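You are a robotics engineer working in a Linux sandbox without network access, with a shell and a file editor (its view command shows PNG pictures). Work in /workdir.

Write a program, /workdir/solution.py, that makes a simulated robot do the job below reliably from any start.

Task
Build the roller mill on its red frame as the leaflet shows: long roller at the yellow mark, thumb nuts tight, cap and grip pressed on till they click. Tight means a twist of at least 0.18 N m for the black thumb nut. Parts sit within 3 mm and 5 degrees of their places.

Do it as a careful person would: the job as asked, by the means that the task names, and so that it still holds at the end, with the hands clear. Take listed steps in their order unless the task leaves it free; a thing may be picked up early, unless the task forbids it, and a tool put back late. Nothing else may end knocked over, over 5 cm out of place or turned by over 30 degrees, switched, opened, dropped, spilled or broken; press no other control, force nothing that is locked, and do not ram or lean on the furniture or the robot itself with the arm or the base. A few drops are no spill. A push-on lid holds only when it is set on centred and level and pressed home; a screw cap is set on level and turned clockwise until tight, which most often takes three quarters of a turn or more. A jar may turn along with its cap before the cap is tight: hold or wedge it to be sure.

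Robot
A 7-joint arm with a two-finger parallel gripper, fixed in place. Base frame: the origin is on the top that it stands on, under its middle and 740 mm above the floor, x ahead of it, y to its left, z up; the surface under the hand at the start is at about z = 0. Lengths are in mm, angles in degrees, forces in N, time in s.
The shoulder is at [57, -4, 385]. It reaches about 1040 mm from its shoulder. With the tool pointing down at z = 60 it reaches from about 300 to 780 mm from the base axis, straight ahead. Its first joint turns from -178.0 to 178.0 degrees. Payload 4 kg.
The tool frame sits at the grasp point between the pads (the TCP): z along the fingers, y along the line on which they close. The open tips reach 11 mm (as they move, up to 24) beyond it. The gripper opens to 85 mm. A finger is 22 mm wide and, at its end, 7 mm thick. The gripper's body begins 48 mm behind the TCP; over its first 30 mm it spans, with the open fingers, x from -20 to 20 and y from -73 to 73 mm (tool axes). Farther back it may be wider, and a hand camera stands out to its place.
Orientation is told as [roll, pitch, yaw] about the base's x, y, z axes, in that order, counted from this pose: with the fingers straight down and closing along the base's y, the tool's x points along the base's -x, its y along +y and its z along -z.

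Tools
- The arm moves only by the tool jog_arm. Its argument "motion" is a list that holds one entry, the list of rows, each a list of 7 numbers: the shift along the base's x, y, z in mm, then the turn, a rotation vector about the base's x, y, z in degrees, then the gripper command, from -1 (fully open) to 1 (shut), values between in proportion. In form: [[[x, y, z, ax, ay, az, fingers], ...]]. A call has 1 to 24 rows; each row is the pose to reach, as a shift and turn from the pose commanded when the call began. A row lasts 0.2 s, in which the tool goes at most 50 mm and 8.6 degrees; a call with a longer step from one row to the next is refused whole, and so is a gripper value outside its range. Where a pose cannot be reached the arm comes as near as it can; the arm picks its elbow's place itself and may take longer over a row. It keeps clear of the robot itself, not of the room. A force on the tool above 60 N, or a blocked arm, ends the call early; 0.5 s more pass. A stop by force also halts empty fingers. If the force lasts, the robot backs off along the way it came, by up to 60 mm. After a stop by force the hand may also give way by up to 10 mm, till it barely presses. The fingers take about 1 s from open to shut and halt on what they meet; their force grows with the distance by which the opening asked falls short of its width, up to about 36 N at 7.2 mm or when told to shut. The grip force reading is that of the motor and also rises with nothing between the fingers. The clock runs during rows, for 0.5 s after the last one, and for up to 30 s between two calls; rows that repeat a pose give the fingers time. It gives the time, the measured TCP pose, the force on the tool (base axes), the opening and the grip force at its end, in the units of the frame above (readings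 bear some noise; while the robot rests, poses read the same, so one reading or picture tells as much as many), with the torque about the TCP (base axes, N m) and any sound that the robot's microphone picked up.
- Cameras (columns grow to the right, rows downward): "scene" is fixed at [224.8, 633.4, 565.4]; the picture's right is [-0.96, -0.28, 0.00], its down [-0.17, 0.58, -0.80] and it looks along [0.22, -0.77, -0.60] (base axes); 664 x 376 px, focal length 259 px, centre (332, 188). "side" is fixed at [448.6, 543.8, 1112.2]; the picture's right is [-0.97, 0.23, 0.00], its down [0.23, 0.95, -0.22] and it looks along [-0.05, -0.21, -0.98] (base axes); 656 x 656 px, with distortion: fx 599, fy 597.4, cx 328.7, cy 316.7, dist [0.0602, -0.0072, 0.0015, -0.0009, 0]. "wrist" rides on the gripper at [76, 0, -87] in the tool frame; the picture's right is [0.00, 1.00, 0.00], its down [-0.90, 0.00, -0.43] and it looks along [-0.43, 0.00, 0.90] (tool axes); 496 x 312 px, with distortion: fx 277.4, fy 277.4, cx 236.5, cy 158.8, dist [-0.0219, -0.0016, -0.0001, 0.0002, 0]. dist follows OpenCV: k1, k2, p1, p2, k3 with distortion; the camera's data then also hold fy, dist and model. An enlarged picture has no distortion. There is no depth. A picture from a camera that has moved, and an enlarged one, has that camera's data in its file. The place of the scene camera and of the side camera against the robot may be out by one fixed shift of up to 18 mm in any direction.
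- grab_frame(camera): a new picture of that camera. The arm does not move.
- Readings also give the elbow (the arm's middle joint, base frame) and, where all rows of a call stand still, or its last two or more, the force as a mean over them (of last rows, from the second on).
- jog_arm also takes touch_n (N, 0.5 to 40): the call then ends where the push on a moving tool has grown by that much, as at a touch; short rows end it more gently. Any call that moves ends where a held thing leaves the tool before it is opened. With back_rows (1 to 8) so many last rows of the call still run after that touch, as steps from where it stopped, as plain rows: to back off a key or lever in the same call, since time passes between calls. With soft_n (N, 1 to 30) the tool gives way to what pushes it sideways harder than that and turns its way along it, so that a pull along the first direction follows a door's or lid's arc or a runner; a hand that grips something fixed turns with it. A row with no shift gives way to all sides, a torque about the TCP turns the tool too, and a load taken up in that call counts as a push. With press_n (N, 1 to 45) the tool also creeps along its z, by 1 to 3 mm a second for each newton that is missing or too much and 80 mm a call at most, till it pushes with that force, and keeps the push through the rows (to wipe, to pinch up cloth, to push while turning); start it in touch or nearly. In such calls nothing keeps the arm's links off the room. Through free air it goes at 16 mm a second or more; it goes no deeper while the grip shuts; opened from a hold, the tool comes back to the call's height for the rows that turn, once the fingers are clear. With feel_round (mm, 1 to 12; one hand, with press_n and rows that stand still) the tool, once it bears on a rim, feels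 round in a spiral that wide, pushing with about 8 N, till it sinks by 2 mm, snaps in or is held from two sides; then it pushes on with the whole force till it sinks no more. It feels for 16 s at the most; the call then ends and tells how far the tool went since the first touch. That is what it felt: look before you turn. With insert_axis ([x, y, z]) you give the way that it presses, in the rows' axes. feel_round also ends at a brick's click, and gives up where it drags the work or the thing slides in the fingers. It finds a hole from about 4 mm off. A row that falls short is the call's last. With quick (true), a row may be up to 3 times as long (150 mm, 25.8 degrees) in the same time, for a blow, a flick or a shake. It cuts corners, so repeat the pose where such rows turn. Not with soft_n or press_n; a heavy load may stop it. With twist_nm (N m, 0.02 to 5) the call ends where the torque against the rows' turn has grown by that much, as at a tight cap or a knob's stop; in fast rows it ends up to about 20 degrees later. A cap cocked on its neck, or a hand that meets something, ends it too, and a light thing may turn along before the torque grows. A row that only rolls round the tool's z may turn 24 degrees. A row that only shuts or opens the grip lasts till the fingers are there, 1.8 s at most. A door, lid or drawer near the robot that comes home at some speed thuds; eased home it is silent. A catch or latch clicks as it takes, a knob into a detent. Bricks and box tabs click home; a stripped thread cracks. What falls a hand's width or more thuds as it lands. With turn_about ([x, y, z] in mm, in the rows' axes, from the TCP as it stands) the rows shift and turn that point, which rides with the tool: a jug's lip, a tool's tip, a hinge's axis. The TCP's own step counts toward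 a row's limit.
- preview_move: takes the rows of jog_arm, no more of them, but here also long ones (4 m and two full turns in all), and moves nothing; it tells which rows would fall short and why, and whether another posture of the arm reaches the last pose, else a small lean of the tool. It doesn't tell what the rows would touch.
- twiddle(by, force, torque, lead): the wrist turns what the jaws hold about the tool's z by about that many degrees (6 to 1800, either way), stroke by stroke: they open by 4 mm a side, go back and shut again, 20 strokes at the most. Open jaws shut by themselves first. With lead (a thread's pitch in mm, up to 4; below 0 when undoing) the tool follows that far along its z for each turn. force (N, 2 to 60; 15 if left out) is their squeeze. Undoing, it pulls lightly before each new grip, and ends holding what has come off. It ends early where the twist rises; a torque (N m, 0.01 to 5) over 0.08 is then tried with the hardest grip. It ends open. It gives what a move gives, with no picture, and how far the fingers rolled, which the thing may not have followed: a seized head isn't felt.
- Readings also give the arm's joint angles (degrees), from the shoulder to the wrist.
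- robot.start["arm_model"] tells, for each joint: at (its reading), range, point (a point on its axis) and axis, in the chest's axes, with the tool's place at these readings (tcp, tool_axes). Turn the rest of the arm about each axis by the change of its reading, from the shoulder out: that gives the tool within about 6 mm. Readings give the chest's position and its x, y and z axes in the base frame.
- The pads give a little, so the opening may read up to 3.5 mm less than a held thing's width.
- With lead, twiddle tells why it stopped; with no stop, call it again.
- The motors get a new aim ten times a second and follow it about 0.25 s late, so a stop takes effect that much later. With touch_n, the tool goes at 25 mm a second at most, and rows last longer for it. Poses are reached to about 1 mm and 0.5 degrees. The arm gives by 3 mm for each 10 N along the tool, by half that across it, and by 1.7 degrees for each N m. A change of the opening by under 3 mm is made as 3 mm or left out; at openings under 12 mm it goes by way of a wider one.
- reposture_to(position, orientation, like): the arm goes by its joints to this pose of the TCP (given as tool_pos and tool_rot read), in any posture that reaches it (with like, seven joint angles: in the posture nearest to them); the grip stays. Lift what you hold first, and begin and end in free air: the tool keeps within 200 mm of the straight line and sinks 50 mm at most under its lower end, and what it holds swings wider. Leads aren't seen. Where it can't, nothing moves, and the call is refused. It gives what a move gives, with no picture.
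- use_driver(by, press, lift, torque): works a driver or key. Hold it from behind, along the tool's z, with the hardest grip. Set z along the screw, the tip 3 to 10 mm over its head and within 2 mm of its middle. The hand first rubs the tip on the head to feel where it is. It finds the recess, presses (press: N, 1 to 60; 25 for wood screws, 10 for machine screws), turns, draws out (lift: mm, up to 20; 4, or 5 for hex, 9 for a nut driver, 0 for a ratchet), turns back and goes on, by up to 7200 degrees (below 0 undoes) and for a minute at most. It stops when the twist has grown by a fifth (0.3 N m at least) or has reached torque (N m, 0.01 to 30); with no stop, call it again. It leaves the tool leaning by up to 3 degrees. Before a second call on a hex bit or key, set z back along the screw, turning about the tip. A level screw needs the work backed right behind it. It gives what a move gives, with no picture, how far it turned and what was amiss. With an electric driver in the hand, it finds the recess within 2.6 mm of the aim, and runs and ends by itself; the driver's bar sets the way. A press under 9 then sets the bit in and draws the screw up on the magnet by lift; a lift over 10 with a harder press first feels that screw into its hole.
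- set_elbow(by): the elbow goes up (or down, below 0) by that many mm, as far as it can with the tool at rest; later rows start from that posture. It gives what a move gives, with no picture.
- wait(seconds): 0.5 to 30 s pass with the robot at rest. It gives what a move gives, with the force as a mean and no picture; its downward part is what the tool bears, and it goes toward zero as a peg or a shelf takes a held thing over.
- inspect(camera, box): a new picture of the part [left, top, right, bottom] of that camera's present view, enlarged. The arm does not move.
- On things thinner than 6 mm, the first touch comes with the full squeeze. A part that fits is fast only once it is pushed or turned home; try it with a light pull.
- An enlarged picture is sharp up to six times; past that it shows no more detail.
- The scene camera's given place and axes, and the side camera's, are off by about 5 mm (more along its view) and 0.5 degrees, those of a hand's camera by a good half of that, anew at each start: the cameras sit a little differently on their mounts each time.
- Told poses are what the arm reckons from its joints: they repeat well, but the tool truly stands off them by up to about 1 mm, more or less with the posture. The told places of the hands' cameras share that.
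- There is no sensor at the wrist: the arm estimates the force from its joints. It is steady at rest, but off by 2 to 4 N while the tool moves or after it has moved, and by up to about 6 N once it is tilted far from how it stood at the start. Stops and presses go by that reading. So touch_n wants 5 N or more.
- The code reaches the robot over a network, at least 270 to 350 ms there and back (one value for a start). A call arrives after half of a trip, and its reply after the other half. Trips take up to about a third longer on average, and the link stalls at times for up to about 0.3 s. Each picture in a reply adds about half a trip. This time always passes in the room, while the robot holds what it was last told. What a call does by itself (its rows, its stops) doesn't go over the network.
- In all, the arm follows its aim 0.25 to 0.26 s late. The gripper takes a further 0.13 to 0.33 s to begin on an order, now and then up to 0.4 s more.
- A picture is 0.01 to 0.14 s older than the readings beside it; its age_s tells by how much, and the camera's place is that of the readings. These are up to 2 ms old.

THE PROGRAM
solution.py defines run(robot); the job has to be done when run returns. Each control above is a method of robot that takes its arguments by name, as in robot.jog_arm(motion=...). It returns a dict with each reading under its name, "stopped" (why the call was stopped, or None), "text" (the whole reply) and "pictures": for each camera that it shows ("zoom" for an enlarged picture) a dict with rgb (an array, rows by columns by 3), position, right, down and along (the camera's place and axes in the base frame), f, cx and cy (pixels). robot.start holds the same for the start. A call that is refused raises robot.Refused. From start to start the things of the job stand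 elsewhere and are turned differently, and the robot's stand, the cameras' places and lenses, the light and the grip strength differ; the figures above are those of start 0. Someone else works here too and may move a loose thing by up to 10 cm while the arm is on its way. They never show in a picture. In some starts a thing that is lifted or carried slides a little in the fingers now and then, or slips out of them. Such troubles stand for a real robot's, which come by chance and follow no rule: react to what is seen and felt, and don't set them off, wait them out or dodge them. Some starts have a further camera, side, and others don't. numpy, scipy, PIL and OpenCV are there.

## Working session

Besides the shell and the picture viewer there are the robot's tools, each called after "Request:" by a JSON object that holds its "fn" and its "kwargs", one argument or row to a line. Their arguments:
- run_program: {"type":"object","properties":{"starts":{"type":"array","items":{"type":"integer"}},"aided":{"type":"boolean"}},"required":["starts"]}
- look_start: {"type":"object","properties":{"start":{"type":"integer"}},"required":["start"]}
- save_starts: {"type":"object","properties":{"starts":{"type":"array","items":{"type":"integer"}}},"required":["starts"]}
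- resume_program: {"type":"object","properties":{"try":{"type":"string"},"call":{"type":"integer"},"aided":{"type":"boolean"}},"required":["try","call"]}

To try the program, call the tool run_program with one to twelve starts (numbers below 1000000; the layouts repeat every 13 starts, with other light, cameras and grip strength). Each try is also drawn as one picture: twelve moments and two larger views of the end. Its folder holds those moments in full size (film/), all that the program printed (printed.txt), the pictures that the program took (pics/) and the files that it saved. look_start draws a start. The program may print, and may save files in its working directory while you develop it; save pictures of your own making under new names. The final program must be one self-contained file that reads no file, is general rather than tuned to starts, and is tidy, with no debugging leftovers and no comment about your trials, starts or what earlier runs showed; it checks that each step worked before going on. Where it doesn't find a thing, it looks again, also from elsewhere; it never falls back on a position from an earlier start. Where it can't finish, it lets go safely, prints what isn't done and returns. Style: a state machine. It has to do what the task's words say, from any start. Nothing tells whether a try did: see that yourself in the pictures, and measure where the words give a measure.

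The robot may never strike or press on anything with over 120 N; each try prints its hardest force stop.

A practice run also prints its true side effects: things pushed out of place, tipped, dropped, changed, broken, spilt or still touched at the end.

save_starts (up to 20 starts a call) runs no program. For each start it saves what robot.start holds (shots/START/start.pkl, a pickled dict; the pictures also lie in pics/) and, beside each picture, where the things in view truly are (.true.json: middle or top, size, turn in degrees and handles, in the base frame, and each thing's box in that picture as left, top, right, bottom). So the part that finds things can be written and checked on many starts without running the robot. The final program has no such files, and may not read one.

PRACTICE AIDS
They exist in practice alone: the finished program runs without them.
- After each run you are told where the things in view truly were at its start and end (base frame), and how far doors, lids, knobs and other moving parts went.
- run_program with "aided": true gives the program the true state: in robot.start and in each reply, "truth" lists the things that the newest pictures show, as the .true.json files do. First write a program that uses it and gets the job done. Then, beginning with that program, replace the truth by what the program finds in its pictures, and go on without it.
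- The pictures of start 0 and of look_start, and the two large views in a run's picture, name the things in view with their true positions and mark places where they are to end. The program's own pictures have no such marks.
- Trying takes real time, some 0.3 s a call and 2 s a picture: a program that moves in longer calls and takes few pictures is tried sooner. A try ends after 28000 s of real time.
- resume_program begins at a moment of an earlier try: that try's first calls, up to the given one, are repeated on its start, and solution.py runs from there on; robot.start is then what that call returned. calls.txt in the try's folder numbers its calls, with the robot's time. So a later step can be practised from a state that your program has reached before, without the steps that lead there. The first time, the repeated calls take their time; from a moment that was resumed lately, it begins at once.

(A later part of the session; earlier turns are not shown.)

View /workdir/view/a.png

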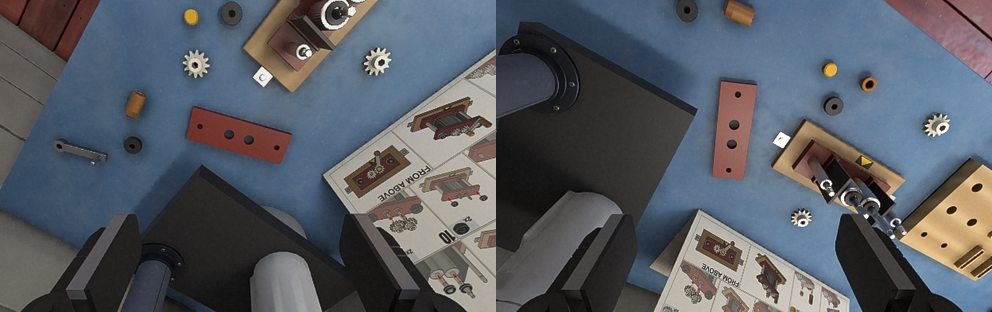

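```bash
cd /workdir && wc -l src/* && cp -r src /tmp/src_ctx14_a && cat src/i_plan.py
```

```text
   108 src/a_geometry.py
   136 src/b_shape.py
   206 src/c_models.py
   225 src/d_fit.py
    57 src/e_kin.py
   112 src/f_world.py
   248 src/g_arm.py
   415 src/h_find.py
   326 src/i_plan.py
    39 src/j_steps.py
   162 src/k_mill.py
   458 src/l_job.py
  2492 total
# ---------------------------------------------------------------- planning holds and ways

MOST_LEAN, MOST_STAGE_LEAN = 60, 83  # of the hand, where it takes a thing and where it puts one down
STAGE_HEIGHT = 25.0
TALL = 66.0  # a drag would topple what is taller


@dataclass(frozen=True)
class Care:
    """The margins of a plan."""
    wary: float = 0.0  # the extra room left to loose things
    room: float = 0.8  # the least room between the hand and what it is not to touch
    air: float = FREE_AIR  # the room from which on the arm may move by its joints
    drops: tuple = (0, 1, 2.5, 4)  # the heights above its target at which a thing may be let go


CARES = (Care(wary=6, drops=(0, 1)), Care(wary=6), Care(), Care(air=7))
LEAST_CARE = Care(room=0.1, air=6, drops=(0, 1, 2.5, 4, 6.5))


@dataclass
class Reach:
    """A pose of the hand at a thing, and the pose in free air from which it goes there in a straight line."""
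    pose: np.ndarray
    gate: np.ndarray
    joints: np.ndarray  # at the gate
    opening: float
    drop: float = 0.0  # how far above its target a held thing is let go


@dataclass
class Move:
    """How a thing is taken, and where it is put down for a new hold if it can't go straight to its seat.

    Without a hold, the shut fingertips press on it and drag it till they are at way_out.
    """
    thing: Thing
    hold: np.ndarray  # its pose in the tool
    width: float
    reach: Reach
    way_out: np.ndarray
    stage: list = None


@lru_cache(maxsize=None)
def holds(kind, flip, lean, upright):
    """The ways to hold a kind with the tool at this turn and lean to its axis, as (cost, its pose in the tool, width)."""
    found = []
    sine, cosine = abs(heading(lean)[1::-1])
    for number, (x, low, high, width) in enumerate(kind.pinches):
        if kind.balance and not upright and not low < kind.balance < high:
            continue
        contact = np.linspace((x, 0, low), (x, 0, high), 30)
        for aside, deeper in product((0, -3, 3, -6, 6, -8.5, 8.5), (-4, -3, -2, -1, 0, 1.5, 3, 4.5, 6, 8)):
            depth = cosine * (high - low) / 2 + deeper
            tool = shift(*contact.mean(0)) @ hand_turn(flip, lean) @ shift(aside, 0, depth - tip(width))
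            across, _, along = apply(inverse(tool), contact).T
            share = np.mean((abs(across) < 10.5) & (along < tip(width) + 0.01 - 2.5 * sine))
            if share * (high - low) >= min(0.45 * (high - low), 12):
                hands = [(round(width + 1.5), 0), (round(width + 10), 0), (round(width + 10), 8), (round(width + 10), 20)]
                points = np.vstack([fingers(gap).skin - UP * back for gap, back in hands])
                if kind.shape.distance(apply(tool, points)).min() > 0.4:
                    cost = 0.25 * abs(deeper - 6 * sine) + 0.08 * abs(aside) + 3 * (1 - share) + 1.2 * min(number, 1)
                    found.append((cost, inverse(tool), width))
    return sorted(found, key=lambda hold: hold[0])


def alike(kind, pose):
    """The poses in which a thing can be held in the same way; a gear's hub stays put only if held square to its hexagon."""
    level, stride = abs(pose[2, 2]) > 0.75, kind.period // 2 or 15
    if kind.period in (180, 360):
        return np.array([pose @ spin(z=turn) for turn in range(0, 360, kind.period)])
    return np.array([pose @ spin(z=turn) for turn in (range(0, 360, stride) if level else bearing(pose[2]) + np.array([0, 180]))])


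@lru_cache(maxsize=None)
def two_ends(across, length, height):
    """A thing of this size, as a block that is pinched from end to end."""
    shape = Shape().solid(-across / 2, across / 2, -length / 2, length / 2, -height / 2, height / 2)
    return Kind("two ends", shape, ((0, max(-height / 2, -height / 5 - 2), height / 5, length),), period=180)


def handles(thing, turned, level):
    """What a thing can be held by: all of it (None), its handle or, if it is not upright nor to be turned over, its two ends."""
    kind, axis, slope = thing.kind, thing.pose[:3, 2], abs(thing.tilt - 90)
    if kind.handle:
        return [None, kind.handle]
    if turned or slope > 80:
        return [None]
    across, skin = unit(np.cross(axis, UP)), apply(thing.pose, kind.shape.skin)
    along = axis if slope < 25 else np.cross(UP, across)
    axes = np.array([across, along, np.cross(across, along)]).T
    points = skin[skin[:, 2] > level + 1] @ axes
    size = np.ptp(points, axis=0)
    block = two_ends(*size.round(1)), inverse(thing.pose) @ rigid(axes, axes @ (points.min(0) + size / 2))
    return [None, block] if size[1] < WIDE_OPEN - 9 else [None]


def either_way(things):
    """The things, and a lying one whose ends are alike once more with its other end taken for its top."""
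    for thing in things:
        yield thing
        if thing.kind.reversible and thing.tilt > 45:
            thing.pose = thing.upended
            yield thing


def lowest_tip(hand, width):
    corners = np.array([(x, y, tip(width), 1) for x in (-11, 11) for y in (-width / 2, width / 2)])
    return (hand[..., 2, :] @ corners.T).min(-1)


class Planner:
    def __init__(self, world):
        self.world = world
        self.care = Care()
        self.taken = ()  # the thing that the plan is about
        self.takings = {}  # what has been worked out for it
        self.failed = []  # poses of the hand that have been tried in vain

    def untried(self, poses, costs):
        """The indices of the poses that are within reach and have not failed, cheapest first."""
        return [k for k in np.argsort(costs)[:np.isfinite(costs).sum()] if all(apart(poses[k], pose) > 5 for pose in self.failed)]

    def touches(self, points):
        return self.world.clearance(points, self.taken, self.care.wary, self.care.room) < self.care.room

    def fits(self, pose, gaps):
        return not any(self.touches(apply(pose, hand_points(round(gap))[::every])) for every, gap in product((13, 1), gaps))

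    def gate(self, pose, way, points, least, thing, passing):
        """The first pose along this way at which the points are in free air, if the passing ones touch nothing."""
        for distance in np.arange(6, 220, 6.0):
            moved = shift(*way * distance) @ pose
            if distance >= least and self.world.clearance(apply(moved, points), thing) >= self.care.air:
                return moved
            if self.touches(apply(moved, passing)):
                return None
        return None

    def taking(self, thing, poses, width):
        """The easiest of these poses at which the hand can take the thing: (reach, way out), or None."""
        poses = (pose for pose in poses[self.untried(poses, easiness(poses))]
                 if self.fits(pose, (width + 8, width)) and self.world.posture(pose) is not None)
        socketed = thing.corners[:, 2].min() > 25 or thing.corners[:, 2].min() < self.world.level(thing.middle) - 3
        ways = [UP] + [unit(UP + heading(a)) for a in range(0, 360, 45) if not socketed]
        for vertical, opening, pose in product((False, True)[:1 + (thing.tilt < 15)], (min(width + 13, WIDE_OPEN), width + 8), islice(poses, 6)):
            if not self.fits(pose, (opening,)):
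                continue
            fingers_open, fingers_shut = hand_points(round(opening)), hand_points(round(width))
            gate = self.gate(pose, UP if vertical else -pose[:3, 2], fingers_open, 48, (), fingers_open)
            loaded = np.vstack([fingers_shut, apply(inverse(pose) @ thing.pose, thing.kind.shape.skin)])
            for way in ways if gate is not None else ():
                way_out = self.gate(pose, way, loaded, 24, self.taken, fingers_shut if socketed else loaded)
                joints = None if way_out is None else self.world.posture(gate, pose, way_out)
                if joints is not None:
                    return Reach(pose, gate, joints, opening), way_out
        return None

    def placing(self, thing, hold, width, targets, height, sweep):
        """The easiest way to put a held thing at one of the targets from this height above it, or None.

        The fingers let go a little above the target where they need the room; sweep lists the turns that the hand makes there.
        """
        self.taken, drops = (thing,), self.care.drops
        poses = np.array(targets) @ inverse(hold)
        loaded = np.vstack([hand_points(round(width)), apply(hold, thing.kind.shape.skin)])

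        def turned(k, above):
            return [turned_about(shift(z=above) @ poses[k], targets[k][:3, 3], spin(z=angle)) for angle in sweep]

        swept = np.array([turned(k, 0) for k in range(len(poses))])
        costs = easiness(swept.reshape(-1, 4, 4)).reshape(len(poses), -1).max(1) + easiness(shift(z=height) @ poses)
        roomy = (k for k in self.untried(poses, costs) if all(self.fits(pose, (width + 6,)) for pose in turned(k, drops[-1])))
        for above, opening, k in product(drops, (width + 10, width + 6), islice(roomy, 8)):
            hands = turned(k, above)
            if all(self.fits(pose, (opening, width)) for pose in hands):
                gate = self.gate(hands[0], UP, loaded, height - above, self.taken, hand_points(round(opening)))
                joints = None if gate is None else self.world.posture(gate, *hands)
                if joints is not None:
                    return Reach(hands[0], gate, joints, opening, above)
        return None

    def placing_as_held(self, thing, hold, width, targets, height, sweep):
        """The same for a thing that is in the fingers, which leaves less to choose."""
        for self.care in (*CARES[1:3], LEAST_CARE):
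            reach = self.placing(thing, hold, width, targets, height, sweep)
            if reach:
                return reach
        return None

    def options(self, thing, kind, pose, targets, most_lean):
        """The holds on a kind at this pose that suit the targets too, as (poses of the hand, hold, width), best first."""
        sources, level, options = alike(kind, pose), self.world.level(thing.middle), []
        for lean, flip in product(np.arange(-180, 180, 7.5), (0, 180) if kind.period in (180, 360) else (0,)):
            at_source, at_target = (np.degrees(np.arccos(np.clip(-(np.array(poses) @ hand_turn(flip, lean))[:, 2, 2], -1, 1)))
                                    for poses in (sources, targets))
            if at_source.min() > MOST_LEAN + 1 or at_target.min() > most_lean + 1:
                continue
            usable = []
            for cost, hold, width in holds(kind, flip, lean, thing.tilt < 15 and targets[0][2, 2] > 0.95):
                poses = sources[at_source <= MOST_LEAN + 1] @ inverse(hold)
                poses = poses[lowest_tip(poses, width) > level + 1.25]
                fall = max(0, 1 - lowest_tip(targets[np.argmin(at_target)] @ inverse(hold), width))
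                if len(poses) and fall < 4:
                    usable.append((cost + fall / 2 + at_source.min() / 15 + at_target.min() / 15, poses, hold, width))
            ease = easiness(usable[0][1]).min() if usable else np.inf
            options += [(cost + ease, *rest) for cost, *rest in usable[:4] + usable[4:20:3] if np.isfinite(ease)]
        return [option[1:] for option in sorted(options, key=lambda option: option[0])]

    def move(self, thing, targets, height, most_lean, sweep=(0,), handle=None):
        """A way to take a thing that also serves to put it at one of the targets, or None."""
        self.taken = (thing,)
        kind, offset = handle or (thing.kind, np.eye(4))
        for poses, hold, width in self.options(thing, kind, thing.pose @ offset, np.array(targets) @ offset, most_lean):
            key = thing, self.care.wary, self.care.air, poses.tobytes()
            if key not in self.takings:
                self.takings[key] = self.taking(thing, poses, width)
            if self.takings[key]:
                reach, way_out = self.takings[key]
                hold = inverse(reach.pose) @ thing.pose if thing.kind.period or handle else hold
                if self.placing(thing, hold, width, targets, height, sweep):
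                    return Move(thing, hold, width, reach, way_out)
        return None

    def free_spots(self, thing):
        """Places on the bare table with room round them, where the arm works easily."""
        world = self.world
        spots = np.array([heading(a) * radius for a, radius in product(range(-90, 84, 4), range(420, 640, 30))])
        spots = spots[world.inside_table(spots) > 70]
        room = np.array([min([world.clearance(spot + [(0, 0, 1.0), (0, 0, 15.0), (0, 0, 60.0)], (thing,), 0, 110, False)]
                             + [norm(spot - place) - 30 for place in world.clutter]) for spot in spots])
        chosen = []
        for k in np.argsort(norm(spots - thing.middle) / 30 - room):
            if room[k] > 0.5 * thing.kind.size[:2].max() + 25 and all(norm(spots[k] - spot) > 70 for spot in chosen):
                chosen.append(spots[k])
        return chosen[:4]

    def stages(self, thing):
        """Sets of poses in which a thing can be put down on the table: the most upright first, and last as it is now."""
        kind, spots = thing.kind, self.free_spots(thing)
        attitudes = [[spin(y=tilt) @ spin(z=roll) for roll in range(0, 360, {0: 180, 60: 15}.get(kind.period, kind.period) if tilt else 360)]
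                     for tilt in kind.put_at]
        if thing.tilt > kind.put_at[0] - 10:
            attitudes.append([rigid(pose[:3, :3]) for pose in (thing.pose, *alike(kind, thing.pose)[:2])])
        for turns, spot in product(attitudes, spots):
            yield [shift(*spot) @ spin(z=yaw) @ rest for yaw, rest in product(range(0, 360, 30), map(kind.resting, turns))]

    def direct(self, thing, step, seats, cares=CARES):
        """A move that takes a thing to its seat, or None."""
        for self.care in cares:
            move = self.move(thing, seats, step.entry + LOOK_HEIGHT, step.most_lean, step.sweep)
            if move:
                return move
        return None

    def leads_on(self, thing, stage, step, seats):
        """Those poses of a stage from which a thing can go on to its seat, or at least be put down more upright."""
        pose, care, verdicts = thing.pose, self.care, {}

        def verdict(there):
            axes = tuple(np.rint(10 * there[:3, 2 * (thing.kind.period < 180):3]).flat)
            if axes not in verdicts:
                thing.pose = there
                better = (each for each in self.stages(thing) if tilt_of(each[0]) < thing.tilt - 20)
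                verdicts[axes] = bool(self.direct(thing, step, seats, CARES[2:3])
                                      or any(self.move(thing, each, STAGE_HEIGHT, MOST_STAGE_LEAN) for each in islice(better, 1)))
            return verdicts[axes]

        kept = list(filter(verdict, stage))
        thing.pose, self.care = pose, care
        return kept

    def restage(self, thing, step, seats):
        """A move that puts a thing down out of the way, or where it is easier to take, or None."""
        for stage in self.stages(thing):
            turn = tilt_of(stage[0]) - thing.tilt
            for self.care, handle in product(CARES[1:], handles(thing, turn < -1, self.world.level(thing.middle))) if turn < 1 else ():
                move = stage and self.move(thing, stage, STAGE_HEIGHT, MOST_STAGE_LEAN, handle=handle)
                if move and thing.kind is step.kind:
                    stage = self.leads_on(thing, stage, step, seats)
                    move = stage and self.move(thing, stage, STAGE_HEIGHT, MOST_STAGE_LEAN, handle=handle)
                if move:
                    move.stage = stage
                    return move
        return None

    def dragging(self, thing):
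        """A move that drags a thing toward a free spot, to where it has more room, or None."""
        world, skin = self.world, apply(thing.pose, thing.kind.shape.skin)
        self.taken, self.care = (thing,), CARES[-1]
        spots = np.array(self.free_spots(thing) + [EASY_RADIUS * unit(thing.middle)])
        top = skin[np.argmax(skin[:, 2] - norm((skin - thing.middle)[:, :2]))]

        def room(way):
            return world.clearance(skin + way, self.taken, 0, 80, False)

        ways = [heading(a) * far for a, far in product(range(0, 360, 15), (25, 50, 80))]
        ways = [way for way, inside in zip(ways, world.inside_table(thing.middle + ways)) if inside > min(60, norm(way))
                and all(room(way * share + 2 * UP) > min(room(2 * UP), 0) - 1.5 for share in steps(0.1, 1, 0.1))]
        for way in sorted(ways, key=lambda way: norm(spots - thing.middle - way).min() / 4 - room(way + 12 * UP))[:12]:
            poses = np.array([shift(*top) @ hand_turn(bearing(way) + turn, lean) @ shift(-11 * np.sign(lean), 0, -tip(0))
                              for lean, turn in product((0, -20, 20, -40, 40), range(0, 360, 30))])
            for pose in poses[self.untried(poses, easiness(poses) + np.arange(len(poses)) / 6)]:
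                if all(self.fits(shift(*way * share) @ pose, (0,)) for share in steps(0, 1, 0.2)):
                    gate = self.gate(pose, UP, hand_points(0), 24, (), hand_points(0))
                    joints = None if gate is None else world.posture(gate, pose, shift(*way) @ pose)
                    if joints is not None:
                        return Move(thing, None, 0, Reach(pose, gate, joints, 0), shift(*way) @ pose)
        return None

    def moves(self, things, neighbours, step, seats):
        """The moves to try, best first: a thing to its seat or to a better place, a neighbour out of the way, a drag."""
        yield from (self.direct(thing, step, seats) for thing in either_way(things) if thing.kind is step.kind)
        yield from (self.restage(thing, step, seats) for thing in either_way(things + neighbours))
        yield from (self.dragging(thing) for thing in things if np.ptp(thing.corners[:, 2]) < TALL)

    def plan(self, step, seats):
        """The next move toward a step, or None. Whatever lies on its seat is dealt with first."""
        world, seated, self.takings = self.world, Thing(step.kind, seats[0]), {}
        parts = sorted(world.loose(step.kind), key=lambda thing: (round(thing.tilt / 45), norm(thing.middle - seated.middle)))
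        neighbours = [other for thing in parts[:1] for other in world.near(thing, 45) + world.near(seated, 30) if other not in parts]
        moves = chain(self.moves(world.near(seated, 3), [], step, seats), self.moves(parts, neighbours, step, seats))
        return next(filter(None, moves), None)
```

```bash
cd /workdir && cat src/l_job.py
```

```text
# ---------------------------------------------------------------- the state machine

SEARCH_HEIGHT = 380.0
TOUCH = 8.0
THIN = 6.0  # what is thinner is taken with the fingertips right on the table
SEATED = 2.5  # a part that stops no higher than this above its seat has gone in
GRIP_BINDS = 12.0  # the grip is on its pin, and has to be pressed, from this far above its seat
HEXAGON_PLAY, SHAFT_PLAY = 4.0, 1.0
CRANK_TOLERANCE = 2.0
TWISTS = (2.5, -2.5, 0, 5, -5, 8, -8, 0, 11.5, -11.5, 0, 15, -15, 22, -22, 30)  # tried in turn; 0 stands for feeling round
NUT_TWIST, NUT_PITCH = 0.3, 1.25
NUT_START = 6.5  # how far above its seat a nut's thread takes
NUT_RIM = 6.0  # how far above its underside the fingertips are set to turn it
MOST_TROUBLES = 12  # in one step


class State(Enum):
    FIND_ROOM = auto()
    FIND_PARTS = auto()
    PLAN = auto()
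    DRAG = auto()
    TAKE = auto()
    PUT_DOWN = auto()
    FIT = auto()
    SCREW = auto()
    PRESS_HOME = auto()
    CHECK = auto()
    REVIEW = auto()
    RECOVER = auto()
    FINISH = auto()
    DONE = auto()


class Job:
    def __init__(self, robot):
        self.robot, self.world = robot, World()
        self.arm = Arm(robot, self.world)
        self.camera = Camera(robot, self.arm)
        self.finder = Finder(robot, self.world, self.arm, self.camera)
        self.mill = Mill(self.world, self.camera, self.finder)
        self.planner = Planner(self.world)
        self.step = self.mill.next_step()
        self.move = self.reach = self.focus = None

    def run(self):
        state = State.FIND_ROOM
        state = restore(self, state)  #D
        while state is not State.DONE:
            note("STATE", state.name, self.step.name)  #D
            mark(self, state)  #D
            try:
                state = getattr(self, state.name.lower())()
            except Exception as trouble:
                note("TROUBLE", trouble, "" if isinstance(trouble, Trouble) else __import__("traceback").format_exc())  #D
                print(f"{self.step.name}: {trouble}")
                self.step.troubles += 1
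                state = State.DONE if state is State.FINISH else State.RECOVER if self.step.troubles < MOST_TROUBLES else State.FINISH
        undone = [step.name for step in self.mill.steps if step.thing is None]
        print("Not done: " + ", ".join(undone) if undone else "The mill is built.")

    # ---- the states

    def find_room(self):
        """Finds the frame and the leaflet, and calibrates the hand camera."""
        world, finder = self.world, self.finder
        self.arm.line(shift(z=max(0, SEARCH_HEIGHT - self.arm.pose[2, 3])) @ self.arm.aim)
        if not finder.survey(finder.table_in_scene(), lambda view: finder.find_board(FRAME, view), lambda: world.one(FRAME)):
            raise Trouble("the frame was not found")
        finder.find_leaflet(finder.calibrate())
        self.focus, self.mill.home = self.mill.frame.middle, self.mill.frame.pose
        return State.FIND_PARTS

    def find_parts(self):
        """Searches until every part is known, so that none is knocked over unseen."""
        world, finder, missing = self.world, self.finder, self.mill.missing
        if missing():
            self.arm.grip(WIDE_OPEN)
        if any(kind in missing() for kind, _ in TRAY_PLACES):
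            finder.check_tray()
        if not world.one(TRAY):
            beside = apply(self.mill.frame.pose, (280, 0, 0))
            if not finder.survey(beside, lambda view: finder.find_board(TRAY, view), lambda: world.one(TRAY)):
                raise Trouble("the tray was not found")
            world.things += [Thing(kind, world.one(TRAY).pose @ shift(*at)) for kind, at in TRAY_PLACES if kind in missing()]
        for slant, least in ((8, GOOD_MATCH), (28, WEAK_MATCH)):
            lost = self.step.troubles and not self.step.thing
            if lost and self.step.kind in missing() and least == WEAK_MATCH:
                finder.forget_moved()
            finder.survey(self.focus, lambda view: finder.find_parts(view, missing), lambda: not missing(), slant)
            if lost and self.step.kind in missing():
                self.mill.search_seat(self.step)
            finder.search_tops(self.focus, missing, slant)
            finder.take_in_likely(missing, least)
        world.unknown_below = 0.0
        return State.PLAN

    def plan(self):
        """Chooses the part for the next step and the way to take it."""
        if self.mill.unchecked():
            self.mill.go_see(self.mill.unchecked()[0].thing.middle)
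            return State.CHECK
        if self.mill.next_step() is None:
            return State.REVIEW
        self.step = self.mill.next_step()
        self.move = self.planner.plan(self.step, self.mill.seats(self.step))
        if self.move is None:
            self.planner.failed.clear()
            things = self.finder.mistaken = self.world.loose(self.step.kind)
            neighbours = [other for thing in things for other in self.world.near(thing, 45) if other.score < 1]
            for thing in dict.fromkeys(neighbours + things):
                self.lose(thing)
            self.step.troubles += 2
            raise Trouble(f"there is no {self.step.kind.name} that the hand can take")
        note("  plan", self.move.thing.kind.name, self.move.thing.middle, "tilt", self.move.thing.tilt, "lean", angle_between(self.move.reach.pose[:3, 2], -UP), "stage" if self.move.stage else "direct", self.planner.care)  #D
        return State.DRAG if self.move.hold is None else State.TAKE

    def drag(self):
        """Draws a part that the fingers can't get round to where they can."""
        arm, move = self.arm, self.move
        if not self.approach(move.reach):
            return State.PLAN
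        self.planner.failed.append(move.reach.pose)
        if arm.line(shift(z=5) @ move.reach.pose, 4, touch_n=10):
            arm.line(shift(z=-min(12, lowest_tip(move.reach.pose, 0) - 2)) @ move.reach.pose, 1, touch_n=6)
        arm.line(shift(*(move.way_out - move.reach.pose)[:3, 3]) @ arm.aim, 3.5, press_n=TOUCH, insert_axis=[0, 0, -1])
        arm.ease_off()
        arm.line(shift(z=20) @ arm.aim, 4, touch_n=25)
        move.thing.pose = shift(*(arm.pose - move.reach.pose)[:3, 3] * (1, 1, 0)) @ move.thing.pose
        self.lose(move.thing)
        self.back_off()
        self.step.troubles += 1
        return State.FIND_PARTS if self.step.troubles < MOST_TROUBLES else State.FINISH

    def take(self):
        """Looks at the part from close by, grips it and lifts it."""
        arm, move, thing, reach = self.arm, self.move, self.move.thing, self.move.reach
        if not self.approach(reach):
            return State.PLAN
        before = copy(thing)
        if not self.finder.refit(thing):
            self.planner.failed.append(reach.pose)
            self.lose(thing)
            raise Trouble(f"the {thing.kind.name} is no longer there")
        if norm(thing.corners - before.corners).max() > 6:
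            return State.PLAN
        change = thing.pose @ inverse(before.pose)
        arm.go(change @ reach.gate)
        if not arm.line(change @ reach.pose, 4, touch_n=10) and apart(arm.pose, change @ reach.pose) > 1.5:
            self.planner.failed.append(reach.pose)
            raise Trouble("the fingers met something")
        level = self.world.level(thing.middle)
        if thing.corners[:, 2].max() < level + THIN:
            arm.line(shift(z=level - lowest_tip(arm.pose, move.width)) @ arm.aim, 1, touch_n=6)
        arm.grip(0)
        if not move.width - 4.5 < arm.gap < move.width + 2:
            self.finder.mistaken.append(thing)
            self.lose(thing)
            raise Trouble("the fingers did not close on the part")
        arm.load, arm.hold = thing, shift(*(inverse(arm.pose) @ change @ reach.pose)[:3, 3] * (1, 0, 1)) @ move.hold
        if thing.kind is NUT and apart(thing.pose, self.seat()) < NUT_START + 2:
            return State.SCREW
        arm.go(change @ move.way_out, 4, touch_n=15)
        self.look_at_load()
        return State.PUT_DOWN if move.stage else State.FIT

    def put_down(self):
        """Sets the part down on the table, to take it again in a better way."""
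        arm = self.arm
        for stage in chain(filter(None, [self.move.stage]), self.planner.stages(arm.load)):
            if self.carry(stage, STAGE_HEIGHT):
                break
        else:
            raise Trouble("there is no place to put the part down")
        target = nearest(stage, arm.load.pose)
        hand = target @ inverse(arm.hold)
        arm.go(shift(z=8) @ hand, 4, touch_n=12)
        arm.line(shift(z=max(-2.5, 0.7 - lowest_tip(hand, arm.gap)) - 8) @ arm.aim, 1, touch_n=6)
        thing = self.let_go(target)
        self.step.troubles += 0.5
        if thing.tilt > 10 and (thing.kind in (BUSH, GEAR, CRANK) or abs(thing.tilt - 90) > 10):
            self.lose(thing)
        return State.FIND_PARTS if self.step.troubles < MOST_TROUBLES else State.FINISH

    def fit(self):
        """Carries the part to the mill, lines it up by sight and puts it in place."""
        arm, mill, step = self.arm, self.mill, self.step
        if not self.carry(mill.seats(step), step.entry + LOOK_HEIGHT, step.sweep):
            return State.PUT_DOWN
        mill.refit()
        mill.sight(step)
        seat = self.seat()
        arm.settle(seat @ shift(z=step.entry + 5) @ inverse(arm.hold))
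        self.camera.look(apply(seat, step.kind.corners * (1, 1, 0) + UP * step.entry), 15)  #D
        if step.kind is NUT:
            self.lower(seat, NUT_START)
            return State.SCREW
        way = {GEAR: self.mesh, CRANK: self.set_crank, CAP: self.push_on, GRIP: self.push_on}
        seat = way[step.kind](seat) if step.kind in way else self.lower(seat, self.reach.drop)
        mill.put_in(step, self.let_go(seat))
        return State.PRESS_HOME if step.kind in (CAP, GRIP) and not arm.heard_click else State.CHECK

    def screw(self):
        """Turns the nut that sits on its rod till the twist shows that it is tight, or takes it off again if it jams."""
        seat = self.seat()
        to_go = min(self.height(seat), NUT_START) / NUT_PITCH
        turns, stopped = self.turn_nut(seat, 1)
        if "torque asked" not in stopped or turns < to_go - 1:
            self.turn_nut(seat, -1)
            raise Trouble("the nut did not run down and tighten")
        self.mill.put_in(self.step, self.let_go(seat))
        return State.PLAN

    def press_home(self):
        """Presses with the shut fingertips on a push fit that has not clicked yet."""
        arm, step = self.arm, self.step
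        top = apply(step.thing.pose, UP * step.kind.size[2])
        arm.go(shift(z=max(0, top[2] + 20 - lowest_tip(arm.pose, 0))) @ arm.aim, 4)
        arm.grip(0)
        above = shift(*top - apply(arm.pose, UP * (tip(0) + 20))) @ arm.aim
        arm.go(above, 4, touch_n=12)
        arm.line(shift(z=-20) @ above, 1.5, touch_n=TOUCH)
        clicked = arm.press(-UP, (15, 25, 35, 44))
        arm.go(shift(z=30) @ above, 4)
        arm.grip(self.move.reach.opening)
        if not clicked:
            self.mill.undo(step)
            raise Trouble("no click was heard")
        return State.CHECK

    def check(self):
        """Makes sure by sight that the parts are in place, from other sides too if they don't seem to be."""
        mill = self.mill
        for step in mill.unchecked():
            thing = step.thing
            sightings = [mill.sighting(thing)]
            for turn in (120, 240):
                if not sightings[-1][0] and mill.go_see(thing.middle, self.camera.facing() + turn):
                    sightings.append(mill.sighting(thing))
            step.checked, thing.pose, match = max(sightings, key=lambda sighting: sighting[::2])
            if not step.checked:
                mill.undo(step)
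                if match < SEEN:
                    self.lose(thing)
                raise Trouble(f"the {step.name} does not sit in its place")
        return State.PLAN

    def review(self):
        """Measures how the crank of the finished mill points, and turns it by its grip if it is off."""
        arm, mill = self.arm, self.mill
        (crank,), (grip,) = mill.built(CRANK), mill.built(GRIP)
        mill.go_see(crank.middle, bearing(crank.pose[:3, 0]) + 90)
        pose, match = mill.wobble_fit(self.camera.look(crank.corners, 12), crank)
        note("  review", match, mill.crank_error(pose), angle_between(pose[:3, 2], UP))  #D
        if match < SEEN or abs(mill.crank_error(pose)) < CRANK_TOLERANCE:
            return State.FINISH
        crank.pose, grip.pose = pose, pose @ inverse(crank.pose) @ grip.pose
        self.move = self.planner.move(grip, [grip.pose], STAGE_HEIGHT, 8)
        if self.move is None or not self.approach(self.move.reach):
            raise Trouble("the crank could not be turned to its place")
        turn = turned_about(np.eye(4), pose[:3, 3], spin(z=-mill.crank_error(pose)))
        arm.go(self.move.reach.pose, 4, touch_n=10)
        arm.grip(0)
        arm.load, arm.hold = grip, inverse(arm.pose) @ grip.pose
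        arm.go(turn @ arm.aim, 1)
        crank.pose = turn @ crank.pose
        self.let_go(grip.pose)
        self.step.troubles += 2
        return State.REVIEW if self.step.troubles < MOST_TROUBLES else State.FINISH

    def recover(self):
        """Gets the hand clear after a trouble, and goes on from what is still known."""
        self.get_clear()
        if self.arm.load:
            self.planner.failed, self.world.refused = [], []
            self.look_at_load()
            return State.FIT if self.step.troubles % 3 < 2 and not self.move.stage else State.PUT_DOWN
        return State.FIND_ROOM if self.focus is None else State.FIND_PARTS

    def finish(self):
        """Leaves nothing in the hand, and the hand clear of everything."""
        arm = self.arm
        self.get_clear()
        if arm.load:
            if not any(self.carry(stage, STAGE_HEIGHT) for stage in self.planner.stages(arm.load)):
                print(f"The {arm.load.kind.name} is set down where it is.")
            arm.line(shift(z=-arm.load.corners[:, 2].min()) @ arm.aim, 3, touch_n=6)
            arm.grip(arm.gap + 12)
            arm.load = None
        arm.line(shift(z=60) @ arm.aim, 4, touch_n=15)
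        self.camera.look()  #D
        return State.DONE

    # ---- handling a part

    def approach(self, reach):
        """Goes to the gate of a reach, which is left out of later plans if there is no way to it."""
        self.reach = reach
        if not self.arm.load:
            self.arm.grip(reach.opening)
        if self.arm.travel(reach.gate, reach.joints):
            return True
        self.planner.failed.append(reach.pose)
        return False

    def look_at_load(self):
        """Measures how the part sits in the fingers."""
        if self.arm.gap < self.move.width - 4.5:
            raise Trouble("the part slipped out of the fingers")
        self.finder.refit_load()

    def carry(self, targets, height, sweep=(0,)):
        """Brings the load over one of the targets; tells whether this hold serves for one."""
        arm = self.arm
        for _ in range(6):
            hold = arm.hold
            reach = self.planner.placing_as_held(arm.load, hold, self.move.width, targets, height, sweep)
            if reach is None:
                break
            if self.approach(reach):
                self.look_at_load()
                if apart(hold, arm.hold) < 1.5:
                    return True
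        return False

    def let_go(self, pose):
        """Leaves the load at this pose, and gives it."""
        arm, thing, reach = self.arm, self.arm.load, self.reach
        arm.grip(reach.opening)
        arm.load, thing.pose = None, pose
        arm.line(shift(z=reach.gate[2, 3] - arm.aim[2, 3]) @ arm.aim, 4, touch_n=15)
        self.back_off()
        return thing

    def lose(self, thing):
        self.world.things.remove(thing)
        self.world.unknown_below = thing.kind.size.max() + 30
        self.focus = thing.middle
        if norm((thing.middle - self.mill.frame.middle)[:2]) < 250:
            self.mill.doubt(PANEL, LONG_ROLLER, SHORT_ROLLER)

    def back_off(self):
        """Draws the hand, and what it holds, up or back to where it has room; tells whether nothing held it back."""
        arm, world, places = self.arm, self.world, []
        for way in (UP,) if arm.load else (UP, -arm.pose[:3, 2]):
            most = -np.inf
            for far in range(0, 300, 6):
                points = apply(shift(*way * far) @ arm.pose, arm.outline())
                room = world.clearance(points, (arm.load,), table=False)
                if most > 1 and room < min(most, 6) - 1:
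                    break
                most = max(most, room)
                places.append((way * far, min(room, points[:, 2].min() - world.unknown_below) - far / 100))
        way = max(places, key=lambda place: place[1])[0]
        return not way.any() or arm.line(shift(*way) @ arm.aim, 4, touch_n=20)

    def get_clear(self):
        """Keeps a part that is still held and comes free, and lets go of anything else."""
        arm = self.arm
        arm.ease_off()
        if arm.load and arm.load.loose:
            if arm.gap < self.move.width - 4.5:
                self.lose(arm.load)
            elif self.back_off():
                return
        arm.load = None
        if arm.opening == 0 and arm.gap > 2:
            arm.grip(arm.gap + 10)
        self.back_off()

    # ---- putting a part in place; each way gives the pose in which the part ends

    def seat(self):
        return nearest(self.mill.seats(self.step), self.arm.load.pose)

    def height(self, seat):
        return (self.arm.load.pose - seat)[:3, 3] @ seat[:3, 2]

    def sink(self, seat, above):
        """Lowers the load till it is this far above its seat or catches; tells whether it got there."""
        arm = self.arm
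        arm.line(shift(*seat[:3, 2] * (above - self.height(seat))) @ arm.aim, 1.5, touch_n=TOUCH)
        note("  lowered to", arm.load.pose[:3, 3] - seat[:3, 3], "above", above, "F", arm.force)  #D
        if arm.gap < self.move.width - 4.5:
            raise Trouble("the part slipped out of the fingers")
        return self.height(seat) < above + (GRIP_BINDS if arm.load.kind is GRIP else SEATED)

    def lower(self, seat, above):
        """Lowers the load; where it catches, it is turned a little, or feels round for the way in."""
        arm = self.arm
        if self.sink(seat, above):
            return seat
        turned = seat
        for twist in {GEAR: TWISTS, CRANK: TWISTS, GRIP: ()}.get(arm.load.kind, (0, 0)):
            if twist:
                turned = seat @ spin(z=twist)
                arm.go(turned @ shift(z=self.height(seat) + 2) @ inverse(arm.hold), 2)
            else:
                arm.jog(np.zeros((2, 6)), press_n=TOUCH, feel_round=3, insert_axis=(-seat[:3, 2]).tolist())
                arm.aim = arm.pose
            if self.sink(turned, above):
                return turned
        raise Trouble("the part would not go in")

    def turn_shaft(self, seat, turn, overshoot=0.0):
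        """Turns a roller by the part that sits on its hexagon."""
        arm, roller = self.arm, self.mill.carrier(self.step)
        note("  turn shaft by", turn)  #D
        for angle in filter(None, (turn + overshoot, -overshoot)):
            arm.go(turned_about(arm.aim, seat[:3, 3], spin(z=angle)), 2)
        roller.pose = roller.pose @ spin(z=turn)
        return seat @ spin(z=turn)

    def mesh(self, seat):
        """Slips a gear half onto its shaft, turns it to suit the crank or the other gear, and lowers it."""
        mill = self.mill
        seat = self.lower(seat, 10.5)
        others = mill.built(GEAR)
        turn = wrap(15 - mill.yaw(others[0].pose) - mill.yaw(seat), 30) if others else wrap(CRANK_TURN - 30 - mill.yaw(seat), 60)
        seat, apart_by = self.turn_shaft(seat, turn, np.sign(turn) * HEXAGON_PLAY), np.eye(4)
        if others:
            apart_by = shift(*SHAFT_PLAY * unit((seat - others[0].pose)[:3, 3]))
            self.arm.settle(apart_by @ seat @ shift(z=10.5) @ inverse(self.arm.hold))
        return inverse(apart_by) @ self.lower(apart_by @ seat, 0)

    def set_crank(self, seat):
        seat = self.lower(seat, 0)
        return self.turn_shaft(seat, -self.mill.crank_error(seat))

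    def turn_nut(self, seat, way):
        """Turns a nut on (1) or off (-1) till something stops that; gives the turns made and what stopped it."""
        arm, width, start, turns = self.arm, self.move.width, self.height(seat), 0.0
        while turns * NUT_PITCH < 2 * NUT_START:
            reply = self.robot.twiddle(by=way * 1080, force=20, torque=NUT_TWIST * (1 if way > 0 else 2), lead=way * NUT_PITCH)
            stopped, turns = arm.read(reply), turns + max(abs(reply["fingers rolled"]) / 360, 0.25)
            arm.aim, arm.opening = arm.pose, arm.gap if arm.gap > width + 4 else 0
            note("  nut now at", arm.load.pose[:3, 3] - seat[:3, 3], turns * 360, "tips", lowest_tip(arm.pose, width) - seat[2, 3])  #D
            if stopped:
                return turns, stopped
            rim = seat[2, 3] + np.clip(start - way * turns * NUT_PITCH, 0, NUT_START) + NUT_RIM
            arm.hold = rigid(arm.hold[:3, :3], UP * (tip(width) + NUT_RIM))
            arm.line(shift(z=rim - lowest_tip(arm.pose, width)) @ arm.aim, 1, touch_n=TOUCH)
        return turns, ""

    def push_on(self, seat):
        """Sets a push fit on its pin and presses as hard as the fingers' hold allows; the crank is then levelled by its grip."""
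        arm, carrier = self.arm, self.mill.carrier(self.step)
        arm.heard_click = False
        self.lower(seat, 2)
        arm.press(-seat[:3, 2], (10, 14, 19))
        if carrier.kind is CRANK and self.finder.refit_load():
            carrier.pose = self.mill.crank_place()
            arm.go(nearest(self.mill.seats(self.step), seat) @ inverse(arm.hold), 1)
        return self.mill.seats(self.step)[0]


def run(robot):
    robot = Counted(robot)  #D
    Job(robot).run()
```

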